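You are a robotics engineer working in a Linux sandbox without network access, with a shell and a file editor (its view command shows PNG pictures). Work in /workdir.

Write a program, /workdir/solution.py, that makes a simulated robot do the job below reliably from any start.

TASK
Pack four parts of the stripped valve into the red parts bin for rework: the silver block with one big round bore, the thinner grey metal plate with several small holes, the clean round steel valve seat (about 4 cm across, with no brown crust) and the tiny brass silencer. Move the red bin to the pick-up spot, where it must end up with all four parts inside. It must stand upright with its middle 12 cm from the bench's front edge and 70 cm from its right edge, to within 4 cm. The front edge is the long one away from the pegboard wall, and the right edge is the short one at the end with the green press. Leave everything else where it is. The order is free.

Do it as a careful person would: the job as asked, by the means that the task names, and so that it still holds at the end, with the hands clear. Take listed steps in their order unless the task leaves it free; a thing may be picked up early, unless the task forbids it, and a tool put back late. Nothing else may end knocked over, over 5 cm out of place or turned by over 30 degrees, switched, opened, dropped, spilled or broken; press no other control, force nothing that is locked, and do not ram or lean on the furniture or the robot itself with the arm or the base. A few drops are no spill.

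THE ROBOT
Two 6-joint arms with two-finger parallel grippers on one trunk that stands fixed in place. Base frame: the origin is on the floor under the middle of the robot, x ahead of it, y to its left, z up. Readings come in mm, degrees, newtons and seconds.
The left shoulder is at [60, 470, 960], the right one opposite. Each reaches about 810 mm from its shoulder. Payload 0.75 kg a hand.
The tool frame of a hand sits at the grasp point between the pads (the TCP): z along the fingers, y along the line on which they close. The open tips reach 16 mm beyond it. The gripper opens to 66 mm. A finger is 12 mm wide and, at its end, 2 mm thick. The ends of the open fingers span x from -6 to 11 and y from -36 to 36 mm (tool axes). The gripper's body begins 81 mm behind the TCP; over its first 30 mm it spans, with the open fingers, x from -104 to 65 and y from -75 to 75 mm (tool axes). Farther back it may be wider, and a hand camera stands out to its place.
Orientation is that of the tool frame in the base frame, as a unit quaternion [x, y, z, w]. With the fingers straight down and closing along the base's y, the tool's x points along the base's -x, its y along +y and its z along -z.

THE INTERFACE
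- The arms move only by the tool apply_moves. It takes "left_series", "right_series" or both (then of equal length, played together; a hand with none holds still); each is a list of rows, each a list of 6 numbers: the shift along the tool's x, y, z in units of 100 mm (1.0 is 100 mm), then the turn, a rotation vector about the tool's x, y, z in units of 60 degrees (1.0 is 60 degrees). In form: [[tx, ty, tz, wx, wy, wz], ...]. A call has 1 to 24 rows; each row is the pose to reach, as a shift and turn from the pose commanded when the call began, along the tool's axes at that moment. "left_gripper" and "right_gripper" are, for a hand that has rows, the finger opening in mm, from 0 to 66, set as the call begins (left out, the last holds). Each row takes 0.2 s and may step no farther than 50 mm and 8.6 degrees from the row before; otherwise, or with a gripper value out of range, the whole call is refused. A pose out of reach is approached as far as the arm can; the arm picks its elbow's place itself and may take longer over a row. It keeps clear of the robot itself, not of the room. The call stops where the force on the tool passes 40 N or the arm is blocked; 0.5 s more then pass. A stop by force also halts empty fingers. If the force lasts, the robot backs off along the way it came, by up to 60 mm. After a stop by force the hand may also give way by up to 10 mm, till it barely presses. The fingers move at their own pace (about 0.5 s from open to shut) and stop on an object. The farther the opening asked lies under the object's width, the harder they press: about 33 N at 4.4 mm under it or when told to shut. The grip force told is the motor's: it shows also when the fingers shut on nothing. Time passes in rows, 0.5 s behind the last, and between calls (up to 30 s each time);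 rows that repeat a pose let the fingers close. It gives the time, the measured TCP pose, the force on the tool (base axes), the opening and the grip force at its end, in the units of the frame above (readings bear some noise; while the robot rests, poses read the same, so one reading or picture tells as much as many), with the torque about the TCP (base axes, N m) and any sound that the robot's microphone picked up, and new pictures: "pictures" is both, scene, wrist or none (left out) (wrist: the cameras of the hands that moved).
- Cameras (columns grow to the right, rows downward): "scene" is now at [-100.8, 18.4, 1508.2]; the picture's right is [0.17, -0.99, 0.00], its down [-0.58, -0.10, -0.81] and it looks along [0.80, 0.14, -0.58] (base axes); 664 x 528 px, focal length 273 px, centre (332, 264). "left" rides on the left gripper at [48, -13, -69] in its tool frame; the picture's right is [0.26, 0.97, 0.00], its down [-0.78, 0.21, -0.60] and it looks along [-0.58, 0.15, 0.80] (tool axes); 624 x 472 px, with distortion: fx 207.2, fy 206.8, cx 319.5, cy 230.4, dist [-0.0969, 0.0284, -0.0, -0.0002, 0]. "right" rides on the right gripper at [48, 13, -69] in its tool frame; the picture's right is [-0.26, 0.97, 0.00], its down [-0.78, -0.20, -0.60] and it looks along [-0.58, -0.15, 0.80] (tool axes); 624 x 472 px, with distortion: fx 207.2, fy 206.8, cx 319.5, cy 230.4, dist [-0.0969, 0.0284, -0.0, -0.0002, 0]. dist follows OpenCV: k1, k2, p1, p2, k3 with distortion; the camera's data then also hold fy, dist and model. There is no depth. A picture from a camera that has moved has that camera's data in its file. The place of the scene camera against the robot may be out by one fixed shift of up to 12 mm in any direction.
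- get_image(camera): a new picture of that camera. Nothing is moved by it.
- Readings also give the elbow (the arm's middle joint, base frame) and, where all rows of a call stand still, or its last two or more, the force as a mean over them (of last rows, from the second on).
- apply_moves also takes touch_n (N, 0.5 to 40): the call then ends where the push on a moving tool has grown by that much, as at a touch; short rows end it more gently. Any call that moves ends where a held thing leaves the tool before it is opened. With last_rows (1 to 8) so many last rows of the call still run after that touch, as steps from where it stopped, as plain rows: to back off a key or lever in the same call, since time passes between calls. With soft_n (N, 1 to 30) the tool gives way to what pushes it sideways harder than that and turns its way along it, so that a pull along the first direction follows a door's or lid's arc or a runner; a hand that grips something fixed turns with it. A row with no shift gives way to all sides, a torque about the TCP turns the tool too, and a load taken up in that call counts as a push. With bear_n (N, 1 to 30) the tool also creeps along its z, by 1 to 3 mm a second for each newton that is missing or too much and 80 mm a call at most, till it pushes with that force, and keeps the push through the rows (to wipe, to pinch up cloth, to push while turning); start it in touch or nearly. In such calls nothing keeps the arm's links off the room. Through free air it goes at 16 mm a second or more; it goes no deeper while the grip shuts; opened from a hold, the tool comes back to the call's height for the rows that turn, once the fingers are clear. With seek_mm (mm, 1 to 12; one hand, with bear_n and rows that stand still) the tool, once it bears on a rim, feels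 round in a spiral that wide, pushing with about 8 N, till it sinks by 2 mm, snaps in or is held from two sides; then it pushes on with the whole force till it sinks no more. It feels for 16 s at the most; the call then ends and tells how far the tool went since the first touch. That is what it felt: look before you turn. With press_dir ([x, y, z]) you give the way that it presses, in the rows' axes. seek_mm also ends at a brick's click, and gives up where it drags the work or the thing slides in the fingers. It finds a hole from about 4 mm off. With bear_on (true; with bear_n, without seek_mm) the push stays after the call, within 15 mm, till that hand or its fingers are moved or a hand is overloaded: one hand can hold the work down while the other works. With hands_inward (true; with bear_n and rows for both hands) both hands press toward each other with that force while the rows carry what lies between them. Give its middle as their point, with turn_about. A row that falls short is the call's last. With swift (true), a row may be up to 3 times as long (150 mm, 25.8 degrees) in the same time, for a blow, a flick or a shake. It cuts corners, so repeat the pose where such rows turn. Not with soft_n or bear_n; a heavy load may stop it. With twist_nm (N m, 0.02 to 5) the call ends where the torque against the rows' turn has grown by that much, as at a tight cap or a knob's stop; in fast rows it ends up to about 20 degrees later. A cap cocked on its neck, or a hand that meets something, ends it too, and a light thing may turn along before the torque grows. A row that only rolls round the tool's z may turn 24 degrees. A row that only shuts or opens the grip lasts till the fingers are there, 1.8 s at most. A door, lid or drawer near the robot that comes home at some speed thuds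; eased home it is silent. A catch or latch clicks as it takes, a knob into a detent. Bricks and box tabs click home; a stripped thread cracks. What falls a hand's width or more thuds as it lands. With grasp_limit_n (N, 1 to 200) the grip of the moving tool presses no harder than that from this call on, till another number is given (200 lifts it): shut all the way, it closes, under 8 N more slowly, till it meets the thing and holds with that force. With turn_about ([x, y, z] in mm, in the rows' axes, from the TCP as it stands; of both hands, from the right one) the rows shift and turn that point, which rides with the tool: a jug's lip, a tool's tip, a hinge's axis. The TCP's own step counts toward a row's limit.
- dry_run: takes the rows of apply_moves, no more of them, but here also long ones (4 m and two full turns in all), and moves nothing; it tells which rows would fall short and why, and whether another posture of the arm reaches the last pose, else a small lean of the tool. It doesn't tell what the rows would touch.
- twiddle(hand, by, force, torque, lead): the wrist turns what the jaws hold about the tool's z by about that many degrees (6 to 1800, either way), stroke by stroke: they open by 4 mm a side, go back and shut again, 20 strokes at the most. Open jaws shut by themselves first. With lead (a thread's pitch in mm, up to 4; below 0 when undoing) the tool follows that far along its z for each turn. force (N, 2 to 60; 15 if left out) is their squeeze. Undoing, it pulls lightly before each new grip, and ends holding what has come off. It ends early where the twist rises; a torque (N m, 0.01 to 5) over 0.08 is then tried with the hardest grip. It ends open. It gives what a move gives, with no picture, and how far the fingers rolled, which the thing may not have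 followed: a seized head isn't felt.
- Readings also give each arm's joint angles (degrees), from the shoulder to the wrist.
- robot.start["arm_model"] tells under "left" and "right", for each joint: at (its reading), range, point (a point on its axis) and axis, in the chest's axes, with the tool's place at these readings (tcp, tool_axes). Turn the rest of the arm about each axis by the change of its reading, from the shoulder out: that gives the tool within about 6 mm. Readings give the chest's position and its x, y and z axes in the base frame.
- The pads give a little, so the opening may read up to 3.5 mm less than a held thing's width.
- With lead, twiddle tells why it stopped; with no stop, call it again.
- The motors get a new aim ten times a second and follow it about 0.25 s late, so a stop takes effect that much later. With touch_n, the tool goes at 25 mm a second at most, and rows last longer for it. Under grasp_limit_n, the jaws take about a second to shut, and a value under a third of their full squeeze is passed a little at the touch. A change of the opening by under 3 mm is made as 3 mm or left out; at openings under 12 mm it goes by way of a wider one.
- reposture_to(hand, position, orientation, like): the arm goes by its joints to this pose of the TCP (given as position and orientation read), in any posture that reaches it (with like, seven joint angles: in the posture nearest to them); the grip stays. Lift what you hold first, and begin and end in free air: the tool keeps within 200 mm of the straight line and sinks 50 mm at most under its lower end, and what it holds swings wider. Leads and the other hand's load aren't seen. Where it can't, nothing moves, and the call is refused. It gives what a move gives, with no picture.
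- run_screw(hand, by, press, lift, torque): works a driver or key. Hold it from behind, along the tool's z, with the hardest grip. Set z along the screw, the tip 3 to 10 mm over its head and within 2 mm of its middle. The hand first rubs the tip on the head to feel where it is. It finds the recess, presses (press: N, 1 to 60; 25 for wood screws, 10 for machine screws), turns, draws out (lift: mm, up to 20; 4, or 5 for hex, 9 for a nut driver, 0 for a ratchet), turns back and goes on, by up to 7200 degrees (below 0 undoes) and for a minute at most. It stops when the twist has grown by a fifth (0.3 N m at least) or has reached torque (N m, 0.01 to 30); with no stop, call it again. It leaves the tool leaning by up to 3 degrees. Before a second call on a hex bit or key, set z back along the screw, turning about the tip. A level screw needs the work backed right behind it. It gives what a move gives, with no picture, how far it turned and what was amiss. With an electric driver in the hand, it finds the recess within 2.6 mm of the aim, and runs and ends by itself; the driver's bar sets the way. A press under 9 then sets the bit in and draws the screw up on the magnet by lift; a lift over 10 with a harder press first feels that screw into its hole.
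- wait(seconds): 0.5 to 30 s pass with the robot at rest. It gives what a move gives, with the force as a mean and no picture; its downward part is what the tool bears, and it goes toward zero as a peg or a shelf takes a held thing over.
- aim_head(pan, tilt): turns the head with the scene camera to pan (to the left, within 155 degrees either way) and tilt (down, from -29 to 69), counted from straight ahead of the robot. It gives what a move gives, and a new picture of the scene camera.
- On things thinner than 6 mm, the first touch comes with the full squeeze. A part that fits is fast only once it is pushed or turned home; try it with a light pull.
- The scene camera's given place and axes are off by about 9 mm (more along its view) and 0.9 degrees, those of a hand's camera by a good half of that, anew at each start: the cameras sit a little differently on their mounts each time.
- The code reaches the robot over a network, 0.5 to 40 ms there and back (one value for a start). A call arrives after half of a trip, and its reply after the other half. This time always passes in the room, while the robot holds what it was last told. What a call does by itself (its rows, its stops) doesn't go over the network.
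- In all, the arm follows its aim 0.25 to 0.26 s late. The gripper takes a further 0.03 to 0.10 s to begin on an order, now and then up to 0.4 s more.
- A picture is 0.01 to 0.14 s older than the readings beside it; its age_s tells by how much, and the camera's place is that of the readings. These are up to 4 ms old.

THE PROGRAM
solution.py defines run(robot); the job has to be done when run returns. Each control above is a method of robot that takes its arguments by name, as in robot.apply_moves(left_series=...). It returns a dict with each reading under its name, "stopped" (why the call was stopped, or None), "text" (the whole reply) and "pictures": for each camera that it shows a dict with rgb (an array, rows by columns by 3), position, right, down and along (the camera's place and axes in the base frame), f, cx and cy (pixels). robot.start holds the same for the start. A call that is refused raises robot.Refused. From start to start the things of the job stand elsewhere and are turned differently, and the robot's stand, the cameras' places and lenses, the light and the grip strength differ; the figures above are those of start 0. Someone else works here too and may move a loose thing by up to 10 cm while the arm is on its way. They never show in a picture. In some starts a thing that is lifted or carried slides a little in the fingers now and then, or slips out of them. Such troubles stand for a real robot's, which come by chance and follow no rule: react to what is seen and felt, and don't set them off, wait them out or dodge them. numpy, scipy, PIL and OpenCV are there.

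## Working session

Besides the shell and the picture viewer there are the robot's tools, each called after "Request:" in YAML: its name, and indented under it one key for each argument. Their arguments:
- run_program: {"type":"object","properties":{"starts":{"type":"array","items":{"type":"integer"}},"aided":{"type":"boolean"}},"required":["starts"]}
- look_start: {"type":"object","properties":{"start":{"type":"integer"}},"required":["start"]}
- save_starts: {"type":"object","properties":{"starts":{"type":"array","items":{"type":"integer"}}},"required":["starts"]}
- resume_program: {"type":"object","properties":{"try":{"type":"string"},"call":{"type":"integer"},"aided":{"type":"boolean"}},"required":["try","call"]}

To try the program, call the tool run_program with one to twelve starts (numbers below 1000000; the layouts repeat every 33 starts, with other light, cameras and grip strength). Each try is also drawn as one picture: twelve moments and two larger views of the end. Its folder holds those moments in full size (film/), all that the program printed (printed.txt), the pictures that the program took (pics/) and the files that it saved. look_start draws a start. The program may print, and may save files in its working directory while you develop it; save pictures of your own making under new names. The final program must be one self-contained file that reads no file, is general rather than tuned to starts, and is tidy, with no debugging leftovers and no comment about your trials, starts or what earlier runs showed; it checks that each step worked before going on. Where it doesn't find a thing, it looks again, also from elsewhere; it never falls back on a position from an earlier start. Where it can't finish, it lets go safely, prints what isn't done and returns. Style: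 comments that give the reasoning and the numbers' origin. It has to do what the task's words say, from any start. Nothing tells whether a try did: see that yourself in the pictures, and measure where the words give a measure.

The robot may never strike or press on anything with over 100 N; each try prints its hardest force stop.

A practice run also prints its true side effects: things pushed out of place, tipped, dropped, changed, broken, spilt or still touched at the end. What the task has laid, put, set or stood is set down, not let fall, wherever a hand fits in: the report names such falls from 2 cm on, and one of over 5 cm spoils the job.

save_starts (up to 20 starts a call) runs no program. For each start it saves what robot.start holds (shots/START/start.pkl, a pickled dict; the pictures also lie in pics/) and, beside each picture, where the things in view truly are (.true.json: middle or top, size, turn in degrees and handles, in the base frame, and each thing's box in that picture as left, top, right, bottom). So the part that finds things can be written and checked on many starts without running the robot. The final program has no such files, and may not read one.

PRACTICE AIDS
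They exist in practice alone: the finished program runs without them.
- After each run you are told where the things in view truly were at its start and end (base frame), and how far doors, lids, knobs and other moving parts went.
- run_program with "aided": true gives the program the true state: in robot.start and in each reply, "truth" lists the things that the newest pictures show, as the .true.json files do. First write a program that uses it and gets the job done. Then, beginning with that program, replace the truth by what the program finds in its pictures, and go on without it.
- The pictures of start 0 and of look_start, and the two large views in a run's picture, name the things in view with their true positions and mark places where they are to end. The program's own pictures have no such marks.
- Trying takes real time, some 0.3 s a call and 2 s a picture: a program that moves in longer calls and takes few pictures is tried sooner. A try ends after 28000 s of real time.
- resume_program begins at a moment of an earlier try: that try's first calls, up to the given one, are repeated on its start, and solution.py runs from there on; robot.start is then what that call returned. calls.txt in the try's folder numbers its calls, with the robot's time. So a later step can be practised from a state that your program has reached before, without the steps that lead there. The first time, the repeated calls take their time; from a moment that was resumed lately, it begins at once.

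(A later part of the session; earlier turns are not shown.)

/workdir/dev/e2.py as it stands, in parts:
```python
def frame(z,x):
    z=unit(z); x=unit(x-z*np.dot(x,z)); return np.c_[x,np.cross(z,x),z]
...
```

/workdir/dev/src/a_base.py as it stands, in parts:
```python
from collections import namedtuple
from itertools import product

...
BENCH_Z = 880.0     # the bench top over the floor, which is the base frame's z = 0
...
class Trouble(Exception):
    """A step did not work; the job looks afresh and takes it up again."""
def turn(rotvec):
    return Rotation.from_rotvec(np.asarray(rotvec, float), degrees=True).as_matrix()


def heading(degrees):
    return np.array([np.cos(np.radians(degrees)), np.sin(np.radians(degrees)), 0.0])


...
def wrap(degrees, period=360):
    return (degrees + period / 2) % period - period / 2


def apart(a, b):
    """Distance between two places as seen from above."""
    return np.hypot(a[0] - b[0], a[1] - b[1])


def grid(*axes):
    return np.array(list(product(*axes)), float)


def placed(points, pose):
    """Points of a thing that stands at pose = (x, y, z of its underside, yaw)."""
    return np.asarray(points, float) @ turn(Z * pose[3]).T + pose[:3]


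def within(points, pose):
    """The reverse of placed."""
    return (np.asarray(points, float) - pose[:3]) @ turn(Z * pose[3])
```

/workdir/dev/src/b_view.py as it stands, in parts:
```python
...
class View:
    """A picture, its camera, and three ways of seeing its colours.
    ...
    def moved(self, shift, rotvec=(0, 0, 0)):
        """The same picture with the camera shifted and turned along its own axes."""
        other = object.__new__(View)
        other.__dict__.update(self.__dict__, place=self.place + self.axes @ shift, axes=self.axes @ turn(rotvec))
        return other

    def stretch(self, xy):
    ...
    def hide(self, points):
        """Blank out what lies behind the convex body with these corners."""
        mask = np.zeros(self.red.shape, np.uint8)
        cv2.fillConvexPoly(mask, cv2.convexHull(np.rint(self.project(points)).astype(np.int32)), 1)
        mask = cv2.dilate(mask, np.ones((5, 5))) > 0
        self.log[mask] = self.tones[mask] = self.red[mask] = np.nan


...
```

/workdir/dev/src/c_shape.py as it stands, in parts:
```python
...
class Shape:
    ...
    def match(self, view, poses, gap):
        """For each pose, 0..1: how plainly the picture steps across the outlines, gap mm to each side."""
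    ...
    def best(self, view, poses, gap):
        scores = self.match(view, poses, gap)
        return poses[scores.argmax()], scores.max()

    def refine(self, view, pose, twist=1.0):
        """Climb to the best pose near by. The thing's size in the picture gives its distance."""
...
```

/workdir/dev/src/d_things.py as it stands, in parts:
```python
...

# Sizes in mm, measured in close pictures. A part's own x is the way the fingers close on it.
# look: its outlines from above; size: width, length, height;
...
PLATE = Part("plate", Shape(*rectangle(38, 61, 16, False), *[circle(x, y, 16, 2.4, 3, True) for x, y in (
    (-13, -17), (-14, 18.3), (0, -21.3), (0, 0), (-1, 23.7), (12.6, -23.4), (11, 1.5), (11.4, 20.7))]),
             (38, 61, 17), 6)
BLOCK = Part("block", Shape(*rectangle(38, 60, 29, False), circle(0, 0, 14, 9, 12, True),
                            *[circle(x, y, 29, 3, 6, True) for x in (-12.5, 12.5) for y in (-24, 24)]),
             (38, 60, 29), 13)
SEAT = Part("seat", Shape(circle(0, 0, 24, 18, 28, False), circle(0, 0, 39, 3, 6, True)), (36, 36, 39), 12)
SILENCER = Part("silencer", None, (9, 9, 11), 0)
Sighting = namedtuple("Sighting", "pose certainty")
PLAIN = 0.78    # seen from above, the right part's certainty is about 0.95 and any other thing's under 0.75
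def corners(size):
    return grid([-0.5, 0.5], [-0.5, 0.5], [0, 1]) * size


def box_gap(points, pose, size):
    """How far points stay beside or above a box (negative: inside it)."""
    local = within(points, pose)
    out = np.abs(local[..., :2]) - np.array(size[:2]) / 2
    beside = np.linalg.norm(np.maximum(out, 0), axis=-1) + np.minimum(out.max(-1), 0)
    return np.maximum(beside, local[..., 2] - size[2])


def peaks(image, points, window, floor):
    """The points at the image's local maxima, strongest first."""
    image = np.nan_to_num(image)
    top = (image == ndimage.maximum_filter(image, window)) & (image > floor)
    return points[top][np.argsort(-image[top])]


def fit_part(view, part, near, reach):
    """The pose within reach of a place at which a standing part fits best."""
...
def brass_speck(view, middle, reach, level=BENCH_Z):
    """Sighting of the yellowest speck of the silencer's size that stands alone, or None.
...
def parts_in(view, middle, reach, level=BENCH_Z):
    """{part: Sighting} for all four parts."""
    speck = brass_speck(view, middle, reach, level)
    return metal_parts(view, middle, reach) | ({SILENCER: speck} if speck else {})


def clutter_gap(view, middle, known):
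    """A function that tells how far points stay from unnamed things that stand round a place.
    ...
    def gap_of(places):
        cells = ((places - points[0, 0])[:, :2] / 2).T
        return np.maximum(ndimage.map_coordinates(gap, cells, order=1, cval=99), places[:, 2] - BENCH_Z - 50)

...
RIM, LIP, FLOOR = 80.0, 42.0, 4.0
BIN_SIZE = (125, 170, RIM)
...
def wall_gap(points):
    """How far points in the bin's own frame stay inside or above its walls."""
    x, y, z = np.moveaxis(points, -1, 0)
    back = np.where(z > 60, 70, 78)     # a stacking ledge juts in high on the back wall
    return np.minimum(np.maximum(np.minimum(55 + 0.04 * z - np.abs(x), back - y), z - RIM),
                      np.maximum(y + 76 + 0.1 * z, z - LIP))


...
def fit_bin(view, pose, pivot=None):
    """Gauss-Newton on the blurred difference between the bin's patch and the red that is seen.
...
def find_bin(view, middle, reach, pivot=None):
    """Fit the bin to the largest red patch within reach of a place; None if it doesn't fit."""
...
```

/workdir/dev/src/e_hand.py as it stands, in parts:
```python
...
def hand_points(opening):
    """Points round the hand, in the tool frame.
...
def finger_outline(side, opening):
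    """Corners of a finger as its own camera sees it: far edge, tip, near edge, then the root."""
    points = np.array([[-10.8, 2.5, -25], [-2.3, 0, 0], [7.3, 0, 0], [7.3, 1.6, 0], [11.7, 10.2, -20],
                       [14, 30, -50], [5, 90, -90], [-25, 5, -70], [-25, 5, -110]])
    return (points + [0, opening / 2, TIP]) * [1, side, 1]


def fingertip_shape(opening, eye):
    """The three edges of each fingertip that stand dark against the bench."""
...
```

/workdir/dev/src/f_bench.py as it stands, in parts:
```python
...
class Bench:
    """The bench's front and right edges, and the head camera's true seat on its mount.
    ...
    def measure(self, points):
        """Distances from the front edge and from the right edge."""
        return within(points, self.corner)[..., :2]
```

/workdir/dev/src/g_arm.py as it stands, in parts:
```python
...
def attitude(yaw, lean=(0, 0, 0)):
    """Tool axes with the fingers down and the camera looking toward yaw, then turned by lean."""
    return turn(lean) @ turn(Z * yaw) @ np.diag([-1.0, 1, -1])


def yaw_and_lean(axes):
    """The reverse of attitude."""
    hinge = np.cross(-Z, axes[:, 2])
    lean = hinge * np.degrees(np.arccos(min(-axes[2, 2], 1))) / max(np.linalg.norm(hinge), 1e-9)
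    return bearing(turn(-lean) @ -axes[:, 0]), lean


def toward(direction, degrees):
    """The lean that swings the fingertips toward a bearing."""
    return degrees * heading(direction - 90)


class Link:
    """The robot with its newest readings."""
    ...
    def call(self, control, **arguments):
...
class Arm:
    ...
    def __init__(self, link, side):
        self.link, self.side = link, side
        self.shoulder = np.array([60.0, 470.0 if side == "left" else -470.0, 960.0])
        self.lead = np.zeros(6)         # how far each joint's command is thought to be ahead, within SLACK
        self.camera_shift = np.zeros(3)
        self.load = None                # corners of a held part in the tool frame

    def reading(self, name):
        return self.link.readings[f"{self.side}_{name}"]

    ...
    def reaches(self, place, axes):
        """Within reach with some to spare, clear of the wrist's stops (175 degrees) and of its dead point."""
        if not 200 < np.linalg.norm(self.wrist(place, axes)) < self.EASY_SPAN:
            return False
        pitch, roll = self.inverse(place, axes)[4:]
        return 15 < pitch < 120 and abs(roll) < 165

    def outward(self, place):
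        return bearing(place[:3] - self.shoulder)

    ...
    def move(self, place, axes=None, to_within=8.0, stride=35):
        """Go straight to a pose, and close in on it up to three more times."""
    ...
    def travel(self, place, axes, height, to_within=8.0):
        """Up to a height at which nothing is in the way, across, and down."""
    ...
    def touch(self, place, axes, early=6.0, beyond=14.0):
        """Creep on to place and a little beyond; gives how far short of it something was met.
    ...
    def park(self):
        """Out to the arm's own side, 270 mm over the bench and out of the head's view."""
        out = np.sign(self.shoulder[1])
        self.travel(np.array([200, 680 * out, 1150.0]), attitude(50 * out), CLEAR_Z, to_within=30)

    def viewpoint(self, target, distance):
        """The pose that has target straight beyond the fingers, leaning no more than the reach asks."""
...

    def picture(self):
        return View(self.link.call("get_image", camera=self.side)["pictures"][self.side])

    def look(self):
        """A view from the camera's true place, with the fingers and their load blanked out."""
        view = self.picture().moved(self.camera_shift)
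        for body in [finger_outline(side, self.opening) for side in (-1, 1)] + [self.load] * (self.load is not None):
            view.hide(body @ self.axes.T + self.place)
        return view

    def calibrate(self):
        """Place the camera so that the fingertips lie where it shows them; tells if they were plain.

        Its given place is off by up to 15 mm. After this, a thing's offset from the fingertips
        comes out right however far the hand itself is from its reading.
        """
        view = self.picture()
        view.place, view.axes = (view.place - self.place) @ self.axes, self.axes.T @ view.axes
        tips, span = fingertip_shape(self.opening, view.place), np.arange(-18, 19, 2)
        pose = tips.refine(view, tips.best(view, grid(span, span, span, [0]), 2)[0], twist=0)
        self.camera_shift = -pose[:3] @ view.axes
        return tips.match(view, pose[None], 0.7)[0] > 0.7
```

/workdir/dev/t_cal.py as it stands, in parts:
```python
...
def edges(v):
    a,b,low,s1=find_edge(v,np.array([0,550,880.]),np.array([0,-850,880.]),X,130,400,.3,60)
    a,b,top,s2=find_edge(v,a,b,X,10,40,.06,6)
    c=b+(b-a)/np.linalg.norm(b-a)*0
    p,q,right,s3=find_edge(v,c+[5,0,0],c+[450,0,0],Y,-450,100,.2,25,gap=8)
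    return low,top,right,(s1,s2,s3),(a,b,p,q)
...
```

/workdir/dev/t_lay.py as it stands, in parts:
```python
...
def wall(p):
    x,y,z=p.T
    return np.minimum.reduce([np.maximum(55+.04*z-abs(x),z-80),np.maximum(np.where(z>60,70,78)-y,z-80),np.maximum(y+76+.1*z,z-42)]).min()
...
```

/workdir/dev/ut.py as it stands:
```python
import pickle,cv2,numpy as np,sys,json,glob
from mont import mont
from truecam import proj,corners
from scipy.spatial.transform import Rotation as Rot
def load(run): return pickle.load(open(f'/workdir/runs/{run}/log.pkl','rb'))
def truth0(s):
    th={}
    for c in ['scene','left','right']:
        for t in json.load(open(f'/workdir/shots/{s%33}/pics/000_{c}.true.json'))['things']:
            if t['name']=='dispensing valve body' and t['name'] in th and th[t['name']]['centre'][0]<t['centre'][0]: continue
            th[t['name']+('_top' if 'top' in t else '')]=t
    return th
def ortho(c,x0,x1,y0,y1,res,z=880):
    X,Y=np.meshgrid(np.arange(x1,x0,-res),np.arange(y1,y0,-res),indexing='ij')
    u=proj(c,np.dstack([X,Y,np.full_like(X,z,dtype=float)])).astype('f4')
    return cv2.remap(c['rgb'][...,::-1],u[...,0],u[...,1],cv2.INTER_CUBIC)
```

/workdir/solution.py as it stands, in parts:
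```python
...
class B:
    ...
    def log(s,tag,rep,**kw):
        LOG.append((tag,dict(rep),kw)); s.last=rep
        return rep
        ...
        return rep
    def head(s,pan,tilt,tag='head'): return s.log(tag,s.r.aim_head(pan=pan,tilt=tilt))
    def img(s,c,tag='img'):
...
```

```bash
cd /workdir/dev && python - <<'E'
s=open('src/g_arm.py').read()
a=s.index('    def picture(self)')
s=s[:a]+'''    def look(self):
        """A view from the camera's true place, with the fingers and their load blanked out."""
        view = View(self.link.call("get_image", camera=self.side)["pictures"][self.side])
        if self.opening > 60 and self.camera_fit < 0.8:
            self.calibrate(view.moved(np.zeros(3)))
        view = view.moved(self.camera_shift)
        for body in [finger_outline(side, self.opening) for side in (-1, 1)] + [self.load] * (self.load is not None):
            view.hide(body @ self.axes.T + self.place)
        return view

    def calibrate(self, view):
        """Place the camera so that the fingertips lie where it shows them; the plainest view counts.

        Its given place is off by up to 15 mm. After this, a thing's offset from the fingertips
        comes out right however far the hand itself is from its reading.
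        """
        view.place, view.axes = (view.place - self.place) @ self.axes, self.axes.T @ view.axes
        tips, span = fingertip_shape(self.opening, view.place), np.arange(-18, 19, 2)
        pose = tips.refine(view, tips.best(view, grid(span, span, span, [0]), 2)[0], twist=0)
        fit = tips.match(view, pose[None], 0.7)[0]
        if fit > self.camera_fit:
            self.camera_shift, self.camera_fit = -pose[:3] @ view.axes, fit

'''
s=s.replace("        self.camera_shift = np.zeros(3)\n","        self.camera_shift, self.camera_fit = np.zeros(3), 0.5\n")
open('src/g_arm.py','w').write(s)
E
cat > src/h_plan.py <<'E'

# ------------------------------------------------------------------ planning

Grip = namedtuple("Grip", "axes opening anchor")    # anchor: the middle of the part's underside, in the tool frame


def anchor_for(part, axes, opening):
    """Where a standing part must be in the tool frame for the lowest fingertip to be at part.tips."""
    corner = (grid([PAD_X - 5, PAD_X + 5], [-opening / 2, opening / 2], [TIP]) @ axes.T)[:, 2].min()
    pad = np.array([PAD_X, 0, TIP - min(5, part.size[2] / 3)])     # the spot that the part's axis goes through
    return pad - axes[2] * ((axes @ pad)[2] - corner + part.tips)


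def plan_grip(arm, part, pose, gap_of):
    """The reachable grip that keeps farthest from other things, with as little lean as will do."""
    opening = part.size[0] + (15 if part is SILENCER else 18)
    hand, options = hand_points(opening), []
    for yaw in pose[3] + (np.arange(0, 360, 15) if part in (SEAT, SILENCER) else np.array([-90, 90])):
        # Leaning across the fingers would tip a big part in the grip, so it gets little of that.
        for ahead, across in product(range(-30, 31, 6), (0, -8, 8, -16, 16) if part is SILENCER else (0, -6, 6)):
            axes = attitude(yaw, toward(yaw, ahead) + toward(yaw + 90, across))
            anchor = anchor_for(part, axes, opening)
            place = pose[:3] - axes @ anchor
            if arm.reaches(place, axes):
                gap = min(gap_of(hand @ axes.T + place).min(), 10)
                cost = 0.15 * abs(ahead) + 0.4 * abs(across) + 0.01 * abs(wrap(yaw - arm.outward(pose)))
                options.append((gap - cost - 3 * (part is not SILENCER and ahead != 0), gap, Grip(axes, opening, anchor)))
    if not options:
        raise Trouble(f"the {part.name} is out of reach")
    _, gap, grip = max(options, key=lambda option: option[0])
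    if gap < -6:
        raise Trouble(f"there is no room for the fingers round the {part.name}")
    return grip


# The floor (111 x 156 mm) takes the big parts in three rows, with the silencer beside the block;
# of all layouts tried against the hand's shape this leaves the widest gaps, about 5 mm.
LAYOUT = {PLATE: (0, -43), BLOCK: (-17, 1), SEAT: (0, 44), SILENCER: (29, 1)}


def plan_packing(arm, part, anchor, bin_pose, packed):
    """Pose in the bin's frame for a held part, and the tool's axes in that frame.

    It keeps to the layout unless the reach or the parts that are already in call for a shift.
    """
    hand = hand_points(part.size[0] + 5) - anchor
    if part in (SEAT, SILENCER):
        body = np.array([heading(a) * part.size[0] / 2 + 3 * Z for a in range(0, 360, 20)])
    else:
        body = grid(np.linspace(-0.5, 0.5, 7) * part.size[0], np.linspace(-0.5, 0.5, 9) * part.size[1], [3])
    spots = grid(np.arange(-42, 43, 3), np.arange(-60, 61, 2), [FLOOR])
    options = []
    for yaw, lean in product((0, 90, 180, 270), (0, 8, 16) if part is SILENCER else (0,)):
        axes = attitude(yaw, toward(yaw, lean))
        hand_at, body_at = spots[:, None] + hand @ axes.T, spots[:, None] + placed(body, [0, 0, 0, yaw + 90])
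        # A finger that brushes a wall only nudges the light bin, so that gap counts as 4 mm more.
        gaps = [wall_gap(hand_at).min(1) + 4, wall_gap(body_at).min(1)]
        for other, pose in packed.items():
            gaps += [part_gap(hand_at, other, pose).min(1) + 3, part_gap(body_at, other, pose).min(1)]
        worth = np.minimum(np.min(gaps, axis=0), 6) - 0.1 * lean - 0.3 * np.linalg.norm(spots[:, :2] - LAYOUT[part], axis=1) ** 0.7
        true_axes = turn(Z * bin_pose[3]) @ axes
        for i in np.argsort(-worth)[:40]:
            over_rim = placed(spots[i] + Z * RIM, bin_pose) - true_axes @ anchor
            if arm.reaches(over_rim, true_axes):
                twist = abs(wrap(yaw + bin_pose[3] - arm.outward(bin_pose)))
                options.append((worth[i] - 0.003 * twist, np.r_[spots[i], yaw + 90], axes))
                break
    if not options:
        raise Trouble("the bin is out of reach")
    return max(options, key=lambda option: option[0])[1:]


def wall_pinches(arm, pose):
    """(cost, TCP, axes) of the reachable ways to pinch a side wall, 22 mm down from its rim."""
    for side, along, flip, lean in product((-1, 1), (0, -25, 25), (-90, 90), range(-24, 25, 8)):
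        yaw = pose[3] + flip
        axes = attitude(yaw, toward(yaw, lean) + toward(pose[3], -3 * side))     # the wall slopes by 3 degrees
        place = placed([58 * side, along, RIM - 22], pose) - axes @ [PAD_X, 0, TIP]
        if arm.reaches(place + 25 * Z, axes):
            yield 0.2 * abs(lean) + 0.15 * abs(along) + 0.02 * abs(wrap(yaw - arm.outward(place))), place, axes

E
python - <<'E'
s=open('/workdir/dev/src/d_things.py').read()
s=s.replace('''def peaks(''','''def part_gap(points, part, pose):
    """The same for a standing part."""
    if part in (BLOCK, PLATE):
        return box_gap(points, pose, part.size)
    offsets = points - pose[:3]
    return np.maximum(np.linalg.norm(offsets[..., :2], axis=-1) - part.size[0] / 2, offsets[..., 2] - part.size[2])


def peaks(''')
open('/workdir/dev/src/d_things.py','w').write(s)
E
cat > src/i_job.py <<'E'

# ------------------------------------------------------------------ the job

PARTS = (SILENCER, PLATE, BLOCK, SEAT)      # low before high, so that the fingers stay above what is in


class Job:
    def __init__(self, robot):
        self.link = Link(robot)
        self.left, self.right = Arm(self.link, "left"), Arm(self.link, "right")
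        self.arm = None         # the arm that is out over the bench; the other is parked
        self.bench = None
        self.bin = None         # its pose
        self.lying = {}         # part: Sighting on the bench
        self.packed = {}        # part: pose in the bin's frame
        self.held = None        # the part in the hand, or "bin"
        self.searches = 0

    # -------- looking

    def use(self, arm):
        if self.arm not in (arm, None):
            self.arm.park()
        self.arm = arm
        return arm

    def head_view(self, pan, tilt):
        return View(self.link.call("aim_head", pan=pan, tilt=tilt)["pictures"]["scene"])

    def measure_bench(self, veer):
        """Head views of the front edge from end to end, and of the right edge past the right arm."""
        self.left.park()
        self.use(self.right).travel(np.array([300, -80 - 10 * veer, 1090.0]), attitude(50), CLEAR_Z, to_within=30)
        corner = [self.head_view(pan - veer, tilt) for pan, tilt in ((-45, 45), (-25, 30), (-55, 62))]
        self.use(None)
        front = [self.head_view(pan + veer, tilt) for pan, tilt in ((30, 40), (0, 65), (-20, 45))]
        self.bench = Bench(front, corner)

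    def bin_from_head(self):
        """The bin's pose in the same measure as the bench's edges."""
        self.use(None)
        for pan, tilt in ((-15, 48), (10, 45), (-35, 45), (35, 45)):
            fit = find_bin(self.head_view(pan, tilt).moved(*self.bench.mount), self.bench.goal + 100 * Y, 350)
            if fit:
                return fit.pose
        raise Trouble("the bin is not to be seen standing on the bench")

    def inspect(self, arm, target, distance=200):
        """Look at a place from above and note the parts that lie about it."""
        self.use(arm).travel(*arm.viewpoint(np.r_[target[:2], BENCH_Z], distance), CLEAR_Z)
        if arm.opening < 60:
            arm.grip(66)
        view = arm.look()
        found = {part: seen for part, seen in parts_in(view, target, 170).items()
                 if part not in self.packed and self.bench.measure(seen.pose[:3])[0] > 0}
        for part, seen in found.items():
            known = self.lying.get(part)
            if known is None or apart(known.pose, seen.pose) < 130 or seen.certainty > known.certainty:
                self.lying[part] = seen
        return view, found

    def search(self):
        """Sweep the front of the bench with the hands' cameras, from the bin outward."""
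        self.searches += 1
        rows = [(95, 240), (165, 300), (50, 200)][(self.searches - 1) % 3]
        for arm, wanted in ((self.left, PARTS[1:] if self.searches == 1 else PARTS), (self.right, PARTS)):
            spots = [self.bench.at(x, y + 50 * self.searches) for x in rows for y in range(370, 1700, 160)]
            spots = [s for s in spots if self.nearer_arm(s) is arm and abs(s[1]) < 620]
            for spot in sorted(spots, key=lambda s: apart(s, self.bin)):
                if all(part in self.lying or part in self.packed for part in wanted):
                    break
                self.inspect(arm, spot)

    def nearer_arm(self, place):
        return self.left if place[1] > 0 else self.right

    def inspect_bin(self, arm):
        """Look into the bin: where it stands, and which parts are in it, and where."""
        for _ in range(3):
            view, found = self.inspect(arm, self.bin)
            fit = find_bin(view, self.bin, 120, arm.place)
            if fit is None:
                self.bin = None
                raise Trouble("the bin is not where it was")
            shift, self.bin = apart(fit.pose, self.bin), fit.pose
            if shift < 35:
                break
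        view = view.tilted(fit.tilt, arm.place)
        for part, seen in parts_in(view, self.bin, 90, self.bin[2] + FLOOR).items():
            if box_gap(seen.pose[:3], self.bin, BIN_SIZE) < -3:
                self.packed[part] = np.r_[within(seen.pose[:3], self.bin)[:2], FLOOR, seen.pose[3] - self.bin[3]]
                self.lying.pop(part, None)

    # -------- the bin

    def room_at(self, place):
        """Gap between the bin, were it at place, and the nearest part on the bench."""
        pose = np.r_[place[:2], BENCH_Z, self.bin[3]]
        return min((box_gap(seen.pose[:3] * [1, 1, 0], pose, BIN_SIZE) - part.size[1] / 2
                    for part, seen in self.lying.items()), default=np.inf)

    def worth_of(self, place):
        """How good a place is for the bin: near the goal, in easy reach of the right arm, and with
        the 90 mm round every loose part that a leaning hand needs beside an 80 mm wall."""
        beyond_reach = max(apart(place, self.right.shoulder) - 520, 0)
        return min(self.room_at(place), 90) - 0.1 * apart(place, self.bench.goal) - 2 * beyond_reach

    def bin_places(self):
        """Places for the bin along the bench's front, the best first. It is not turned on the way."""
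        overhang = np.ptp(placed(corners(BIN_SIZE), self.bin)[:, 0]) / 2
        places = [self.bench.at(x, y) for x in (overhang + 8, 120) for y in range(660, 1200, 20)]
        return sorted((p for p in places if self.room_at(p) > 15), key=self.worth_of, reverse=True)

    def move_bin(self, correction=None):
        """Pinch a side wall and carry the bin low over the bench, to its best place or by a correction."""
        self.inspect_bin(self.right if apart(self.bin, self.right.shoulder) < 720 else self.left)
        places = self.bin_places() if correction is None else [self.bin[:3] + correction]
        for arm in (self.right, self.left):
            pinches = sorted(wall_pinches(arm, self.bin), key=lambda pinch: pinch[0])
            plan = next(((place, axes, (goal - self.bin[:3]) * [1, 1, 0]) for goal in places for _, place, axes in pinches
                         if arm.reaches(place + (goal - self.bin[:3]) * [1, 1, 0] + 25 * Z, axes)), None)
            if plan:
                break
        else:
            raise Trouble("the bin is out of reach")
        if arm is not self.arm:
            self.inspect_bin(arm)
            plan = min(wall_pinches(arm, self.bin), key=lambda pinch: np.abs(pinch[2] - plan[1]).sum()
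                       + apart(pinch[1], plan[0]) / 100, default=(0,) + plan)[1:3] + plan[2:]
        place, axes, shift = plan

        # First away from the things at the back, then along the front; over any part in the way.
        legs = [shift * [1, 0, 0], shift]
        swept = np.vstack([np.linspace(0 * shift, legs[0], 8), np.linspace(*legs, 20)]) + self.bin[:3]
        pose = np.r_[0, 0, 0, self.bin[3]]
        lift = 22 + max((part.size[2] for part, seen in self.lying.items()
                         if box_gap((seen.pose[:3] - swept) * [1, 1, 0], pose, BIN_SIZE).min() < part.size[1] / 2 + 8),
                        default=0)
        if len(self.packed) > 1:
            lift = 4    # with the steel parts in, the bin is as much as a hand can bear: it slides

        arm.grip(36)
        arm.travel(place - 50 * axes[:, 2], axes, CLEAR_Z, to_within=3)
        check = fit_bin(arm.look(), self.bin, arm.place)
        print("bin check", check.pose - self.bin, check.misfit)
        if arm.touch(place, axes, beyond=0) > 8:
            raise Trouble("the fingers met something over the bin's wall")
        self.held = "bin"
        if arm.grip(0) > 12:
            raise Trouble("the fingers shut on more than the bin's wall")
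        place, before = arm.place, arm.look().red
        arm.move(place + lift * Z, to_within=4, stride=12)
        if np.nanmean(np.abs(arm.look().red - before)) > 0.08:
            raise Trouble("the bin did not come up with the hand")
        for leg in legs:
            arm.move(place + leg + lift * Z, axes, to_within=5, stride=18)
        self.bin = self.bin + np.r_[shift, 0]
        self.let_go(place + shift, 26, 50)
        self.inspect_bin(arm)

    def let_go(self, place, opening, rise):
        """Lower the load till it rests, open the fingers and draw them out."""
        arm = self.arm
        short = arm.touch(place, arm.axes)
        arm.grip(opening)
        self.held = arm.load = None
        arm.move(arm.place - rise * arm.axes[:, 2], stride=15)
        return short

    # -------- the parts

    def fetch(self, part):
        """Take a part to the bin or, if the right hand can't take it upright, to the bench's middle."""
        pose = self.lying[part].pose
        arm = self.right if apart(pose, self.right.shoulder) < 555 else self.nearer_arm(pose)
        for _ in range(3):
            view, found = self.inspect(arm, pose, 180)
            if part not in found:
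                del self.lying[part]
                raise Trouble(f"the {part.name} is not where it was")
            shift, pose = apart(found[part].pose, pose), found[part].pose
            if shift < 35:
                break
        others = [(seen.pose, other.size) for other, seen in self.lying.items() if other is not part]
        others.append((self.bin, BIN_SIZE))
        unnamed = clutter_gap(view, pose, others + [(pose, part.size)])
        grip = plan_grip(arm, part, pose, lambda p: np.min([unnamed(p)] + [box_gap(p, *box) for box in others], axis=0))

        anchor = self.take(arm, part, pose, grip)
        upright = np.linalg.norm(yaw_and_lean(grip.axes)[1]) < 1
        if arm is self.right and (upright or part is SILENCER):
            self.pack(part, anchor)
        else:
            self.hand_over(part, anchor)

    def sight(self, part, pose):
        """The part's pose in a close view."""
        view = self.arm.look()
        seen = brass_speck(view, pose, 25, pose[2]) if part is SILENCER else fit_part(view, part, pose, 12)
        print("sight", part.name, seen and seen.pose - pose, seen and seen.certainty)
        if seen is None or (part is not SILENCER and seen.certainty < PLAIN - 0.1):
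            raise Trouble(f"the {part.name} is no longer under the hand")
        return seen.pose

    def take(self, arm, part, pose, grip):
        """Home in on a part and pick it up; gives where its underside is in the tool frame.

        The hand's reading is off by up to 6 degrees, which matters less the nearer the part is.
        So it looks with the fingertips just over the part, and again with the part between them.
        """
        axes = grip.axes
        arm.grip(grip.opening)
        stand_off = (part.size[2] - part.tips + 22) * axes[:, 2]
        arm.travel(pose[:3] - axes @ grip.anchor - stand_off, axes, CLEAR_Z, to_within=3)
        for _ in range(3):
            seen = self.sight(part, pose)
            if part in (BLOCK, PLATE):
                axes = turn(Z * wrap(seen[3] - yaw_and_lean(arm.axes)[0] - 90, 180)) @ axes
            shift, pose = apart(seen, pose), seen
            arm.move(pose[:3] - axes @ grip.anchor - stand_off, axes, to_within=1.5)
            if shift < 6:
                break

        for _ in range(4):
            # The silencer is too small to show its distance, so there the fingertips feel for the bench.
            place = pose[:3] - axes @ grip.anchor
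            if part is SILENCER:
                if arm.touch(place, axes, early=8) > 12:
                    raise Trouble("the fingers met something beside the silencer")
                pose = np.r_[pose[:2], (arm.place + arm.axes @ grip.anchor)[2], 0]
            elif arm.touch(place, axes, beyond=0) > 8:
                raise Trouble(f"the fingers met something beside the {part.name}")
            pose = self.sight(part, pose)
            anchor = (pose[:3] - arm.place) @ arm.axes
            print("off", anchor - grip.anchor)
            if (np.abs(anchor - grip.anchor) < ((2, 2.5, 9) if part is SILENCER else (3, 6, 3.5))).all():
                break
            arm.move(pose[:3] - axes @ grip.anchor + 7 * Z, axes, to_within=1.2)
        else:
            raise Trouble(f"the fingers could not be set round the {part.name}")

        anchor[1] = grip.anchor[1]      # shutting centres it
        width = arm.grip(0)
        print("width", width)
        self.held = part
        arm.load = placed(corners(np.add(part.size, 4)), pose) @ arm.axes - pose[:3] @ arm.axes + anchor
        if not part.size[0] - 6 < width < part.size[0] + 4:
            raise Trouble(f"the fingers did not shut on the {part.name} as they should")
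        self.carry(arm.place + 25 * Z, stride=12)
        return anchor

    def carry(self, place, axes=None, **options):
        self.arm.move(place, axes, **{"stride": 25, **options})
        if self.arm.opening < self.held.size[0] - 7:
            raise Trouble(f"the {self.held.name} slipped out")

    def carry_over(self, place, axes, **options):
        """Up, then across: as low as clears what stands by the way, in case the part should slip."""
        arm = self.arm
        way = np.linspace(arm.place, place, 30) * [1, 1, 0]
        boxes = [(seen.pose, part.size) for part, seen in self.lying.items() if part is not self.held]
        heights = [size[2] for pose, size in boxes + [(self.bin, BIN_SIZE)] if box_gap(way, pose, size).min() < 70]
        heights += [75] * (self.bench.measure(way)[:, 0].max() > 220)     # the clutter at the back
        underside = (arm.load @ arm.axes.T)[:, 2].min()
        height = BENCH_Z + max(heights, default=10) + 18 - underside
        if arm.place[2] < height - 4:
            self.carry(np.r_[arm.place[:2], height])
        self.carry(np.r_[place[:2], max(height, place[2])], axes, **options)

    def hand_over(self, part, anchor):
        """Stand the held part where both arms reach it upright."""
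        arm = self.arm
        boxes = [(seen.pose, other.size) for other, seen in self.lying.items() if other is not part]
        boxes.append((self.bin, BIN_SIZE))
        spots = [self.bench.at(x, y) for x in range(60, 200, 15) for y in range(600, 1300, 15)]
        spot = max(spots, key=lambda s: min(min(box_gap(s, *box) for box in boxes), 85) - 0.03 * apart(s, arm.place)
                   - 2 * max(apart(s, self.right.shoulder) - 535, apart(s, arm.shoulder) - 555, 0))
        axes = turn(Z * (arm.outward(spot) - arm.outward(arm.place))) @ arm.axes
        place = spot - axes @ anchor
        self.carry_over(place, axes)
        self.carry(place + 18 * Z, axes, to_within=4)
        self.lying[part] = Sighting(np.r_[spot, yaw_and_lean(axes)[0] + 90], 0)
        self.let_go(place, part.size[0] + 16, 45)

    def pack(self, part, anchor):
        """Set the held part on the bin's floor."""
        arm = self.right
        for _ in range(3):
            spot, axes = plan_packing(arm, part, anchor, self.bin, self.packed)
            self.carry_over(np.r_[self.bin[:2], BENCH_Z + 170], turn(Z * self.bin[3]) @ axes)
            fit = find_bin(arm.look(), self.bin, 120, arm.place)
            print("pack", spot, fit and fit.pose - self.bin, fit and fit.misfit, fit and Rotation.from_matrix(fit.tilt).as_rotvec(True))
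            if fit is None:
                raise Trouble("the bin is not where it was")
            shift, swing, self.bin = apart(fit.pose, self.bin), wrap(fit.pose[3] - self.bin[3]), fit.pose
            if shift < 25 and abs(swing) < 10:
                break
        else:
            raise Trouble("the bin's place is unclear")

        axes = turn(Z * self.bin[3]) @ axes
        place = placed(spot[:3], self.bin) - axes @ anchor
        axes = fit.tilt.T @ axes        # the reading at which the hand truly stands like that
        self.carry(place + (RIM + 8) * Z, axes, to_within=2)
        if arm.touch(place + 35 * Z, axes, beyond=0) > 8:
            raise Trouble("the hand met the bin's wall")
        self.carry(place + 32 * Z, axes, to_within=1.5)
        short = arm.touch(place, axes)
        print("short", short, arm.place - place)
        arm.grip(max(arm.opening + 7, 17))
        self.held = arm.load = None
        self.lying[part] = Sighting(np.r_[placed(spot[:3], self.bin), 0], 0)
        arm.move(arm.place + 95 * Z, stride=15)
        self.inspect_bin(arm)
        print("packed", {p.name: pose for p, pose in self.packed.items()})

    # -------- the whole

    def next_step(self):
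        """Do the next thing that is to be done; False when there is none."""
        missing = [part for part in PARTS if part not in self.packed and part not in self.lying]
        if self.bench is None:
            self.measure_bench(0)
        elif self.bin is None:
            self.bin = self.bin_from_head()
        elif missing and self.searches < 3:
            self.search()
        elif self.lying and self.worth_of(self.bin_places()[0]) > self.worth_of(self.bin) + 3:
            self.move_bin()
        elif self.lying:
            self.fetch(min(self.lying, key=lambda p: (apart(self.lying[p].pose, self.right.shoulder) > 555, PARTS.index(p))))
        else:
            self.bin = self.bin_from_head()
            print("bin at", self.bench.measure(self.bin[:3]))
            if apart(self.bin, self.bench.goal) < 20:
                return False
            self.move_bin(self.bench.goal - self.bin[:3])
        return True

    def recover(self):
        arm = self.arm
        if self.held is not None:
            arm.grip(arm.opening + 12)
            self.held = arm.load = None
        if arm:
            arm.move(np.r_[arm.place[:2], max(arm.place[2], CLEAR_Z)], stride=15)


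def run(robot):
    job = Job(robot)
    troubles = 0
    for _ in range(30):
        try:
            if not job.next_step():
                break
        except Trouble as trouble:
            print("trouble:", trouble)
            troubles += 1
            job.recover()
            if troubles > 2:
                break
    job.use(None)
E
python - <<'E'
s=open('/workdir/dev/src/b_view.py').read()
s=s.replace('''        other = object.__new__(View)
        other.__dict__.update(self.__dict__, place=self.place + self.axes @ shift, axes=self.axes @ turn(rotvec))
        return other
''','''        other = copy(self)
        other.place, other.axes = self.place + self.axes @ shift, self.axes @ turn(rotvec)
        return other

    def tilted(self, rotation, pivot):
        """The same picture with the camera turned about a point."""
        other = copy(self)
        other.place, other.axes = pivot + rotation @ (self.place - pivot), rotation @ self.axes
        return other
''')
open('/workdir/dev/src/b_view.py','w').write(s)
s=open('/workdir/dev/src/a_base.py').read()
s=s.replace("from itertools","from copy import copy\nfrom itertools")
open('/workdir/dev/src/a_base.py','w').write(s)
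E
cat > devlog.py <<'E'


# ---- dev wrapper
import sys as _sys, pickle as _pk, traceback as _tb, builtins as _bi
np.set_printoptions(precision=1,suppress=True,linewidth=200)
_LOG=[];_OUT=[];_run=run
def print(*a,**k):
    s=' '.join(f'{x:.2f}' if isinstance(x,(float,np.floating)) else str(x) for x in a)
    _OUT.append(f'[{len(_LOG)-1}] '+s)
    if a and isinstance(a[0],str) and a[0][:4].lower() in('trou','not ','done'): _bi.print(_OUT[-1][:130])
class _Rob:
    def __init__(s,r): s.r=r;s.start=r.start;s.Refused=r.Refused;_LOG.append(('start',dict(r.start),{}))
    def __getattr__(s,n):
        def f(**kw):
            rep=getattr(s.r,n)(**kw);fr=_sys._getframe(1);st=[]
            while fr and fr.f_code.co_name!='run':
                st.append(fr.f_code.co_name);me=fr.f_locals.get('self');fr=fr.f_back
                if type(me).__name__=='Job': _Rob.job=me
            j=_Rob.job;d=dict(rep)
            if n=='get_image':
                d={**j.link.readings,**d};a=j.left if kw['camera']=='left' else j.right
                kw=dict(kw,shift=a.camera_shift,load=a.load,bin=j.bin)
            _LOG.append(('/'.join(x for x in st[::-1] if x not in('call','follow','next_step','<listcomp>')),d,kw));return rep
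        return f
def run(robot):
    try: _run(_Rob(robot))
    except Exception: _bi.print(_tb.format_exc()[-700:])
    finally:
        j=_Rob.job
        if j.bench: print('bench',j.bench.corner,j.bench.mount,'cams',j.left.camera_shift,j.left.camera_fit,j.right.camera_shift,j.right.camera_fit)
        for t,r,k in _LOG:
            for p in (r.get('pictures') or {}).values(): p['rgb']=cv2.imencode('.png',p['rgb'])[1] if p['rgb'].ndim==3 else p['rgb']
        _pk.dump(_LOG,open('log.pkl','wb'));open('out.txt','w').write('\n'.join(_OUT)+'\n')
E
cat > build.py <<'E'
import os,sys
d='/workdir/dev/'
s=''.join(open(d+'src/'+f).read() for f in sorted(os.listdir(d+'src')))
if 'dev' in sys.argv: s+=open(d+'devlog.py').read()
compile(s,'solution.py','exec');open('/workdir/solution.py','w').write(s);print(len(s.splitlines()),'lines')
E
python - <<'E'
s=open('/workdir/dev/ut.py').read()
s=s.replace("def load(run): return pickle.load(open(f'/workdir/runs/{run}/log.pkl','rb'))","""def load(run):
    L=pickle.load(open(glob.glob(f'/workdir/runs/{run}/log.pkl')[-1],'rb'))
    for t,r,k in L:
        for p in (r.get('pictures') or {}).values():
            if p['rgb'].ndim<3: p['rgb']=cv2.imdecode(p['rgb'],1)
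    return L""")
open('/workdir/dev/ut.py','w').write(s)
E
python build.py dev
```

```text
1216 lines
```

Request:
run_program:
  starts: [9]
  aided: true

```text
start 9: the program ran to its end; ended at 94 s after 61 calls; force stops 0; side effects: silencer is still touched; picture: runs/008_start9/film.png
truly, at the start (base frame, mm): valve seat middle [491.0, 166.0, 899.0], turned 16.0 degrees; rework bin top [379.0, 0.0, 884.0], turned -82.0 degrees; cylinder block middle [341.0, 114.0, 894.0], turned -97.0 degrees; manifold plate middle [401.0, 227.0, 888.0], turned -145.0 degrees; rework bin middle [379.0, 0.0, 920.0], turned -82.0 degrees; workbench top top [580.0, 100.0, 880.0], turned -90.0 degrees; dust cap middle [555.0, -205.0, 948.0], turned -86.0 degrees; dispensing valve body middle [554.0, -205.0, 916.0], turned -86.0 degrees; gland nut middle [603.0, 214.0, 891.0], turned to 0.0 degrees (shut 0.0, open 360.0); coil connector middle [609.0, 237.0, 891.0], turned -88.0 degrees; grease brush middle [600.0, 335.0, 883.0], turned 2.0 degrees; solenoid valve middle [665.0, 233.0, 891.0], turned -88.0 degrees; dust cap middle [650.0, -210.0, 948.0], turned -97.0 degrees
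truly, at the end (base frame, mm): valve seat middle [491.0, 166.0, 899.0], turned 16.0 degrees; rework bin top [341.0, -240.0, 884.0], turned -83.0 degrees; brass silencer middle [518.0, -138.0, 909.0], turned -169.0 degrees; cylinder block middle [341.0, 114.0, 894.0], turned -97.0 degrees; manifold plate middle [401.0, 227.0, 888.0], turned -145.0 degrees; rework bin middle [341.0, -240.0, 920.0], turned -83.0 degrees; workbench top top [580.0, 100.0, 880.0], turned -90.0 degrees; dispensing valve body middle [554.0, -205.0, 916.0], turned -86.0 degrees; dust cap middle [555.0, -205.0, 948.0], turned -86.0 degrees; dispensing valve body middle [649.0, -210.0, 916.0], turned -97.0 degrees; dust cap middle [650.0, -210.0, 948.0], turned -97.0 degrees; dispensing valve body middle [744.0, -200.0, 916.0], turned -87.0 degrees; dust cap middle [745.0, -200.0, 948.0], turned -87.0 degrees; valve stem middle [737.0, -44.0, 883.0], turned 175.0 degrees; hex key middle [545.0, -370.0, 881.0], turned -85.0 degrees; polythene sheet middle [691.0, 60.0, 880.0], its own corners [[531.0, 217.0, 880.0], [555.0, -113.0, 880.0], [856.0, -93.0, 880.0], [829.0, 232.0, 880.0]], 100% lying open
truly, parts that move: gland nut turns from 0 (shut) to 360 (open) degrees: 0 at the start, 0 to 0 on the way, 0 at the end; vice jaw slides from 0 (shut) to 80 (open) mm: 0 at the start, 0 to 0 on the way, 0 at the end; bronze bush slides from 0 (shut) to 10 (open) mm: 0 at the start, 0 to 0 on the way, 0 at the end; measure button slides from 0 (shut) to 3 (open) mm: -0 at the start, -0 to -0 on the way, -0 at the end; coil tester switch turns from -25 (shut) to 25 (open) degrees: -25 at the start, -25 to -25 on the way, -25 at the end; parts scale tare button slides from 0 (shut) to 2 (open) mm: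 -0 at the start, -0 to -0 on the way, -0 at the end; vice screw bar turns from 0 (shut) to 200 (open) degrees: 0 at the start, 0 to 0 on the way, 0 at the end; tester power switch turns from -25 (shut) to 25 (open) degrees: -25 at the start, -25 to -25 on the way, -25 at the end
~~~~~~~~~^^^^^^^^^^^^^^^^^^^^^^^^^^^^^^^^^^^^^^^^^^^^^^^^^^^^^^^^^^^^^^^^^^^^^^^^^^^^^^^^^^^^^^^^^^^^^^^^^^^^^^^
  File "solution.py", line 1013, in fetch
    self.pack(part, anchor)
    ~~~~~~~~~^^^^^^^^^^^^^^
  File "solution.py", line 1111, in pack
    self.carry_over(np.r_[self.bin[:2], BENCH_Z + 170], turn(Z * self.bin[3]) @ axes)
    ~~~~~~~~~~~~~~~^^^^^^^^^^^^^^^^^^^^^^^^^^^^^^^^^^^^^^^^^^^^^^^^^^^^^^^^^^^^^^^^^^
  File "solution.py", line 1084, in carry_over
    heights += [75] * (self.bench.measure(way)[:, 0].max() > 220)     # the clutter at the back
               ~~~~~^~~~~~~~~~~~~~~~~~~~~~~~~~~~~~~~~~~~~~~~~~~~~
TypeError: can't multiply sequence by non-int of type 'numpy.bool'
```

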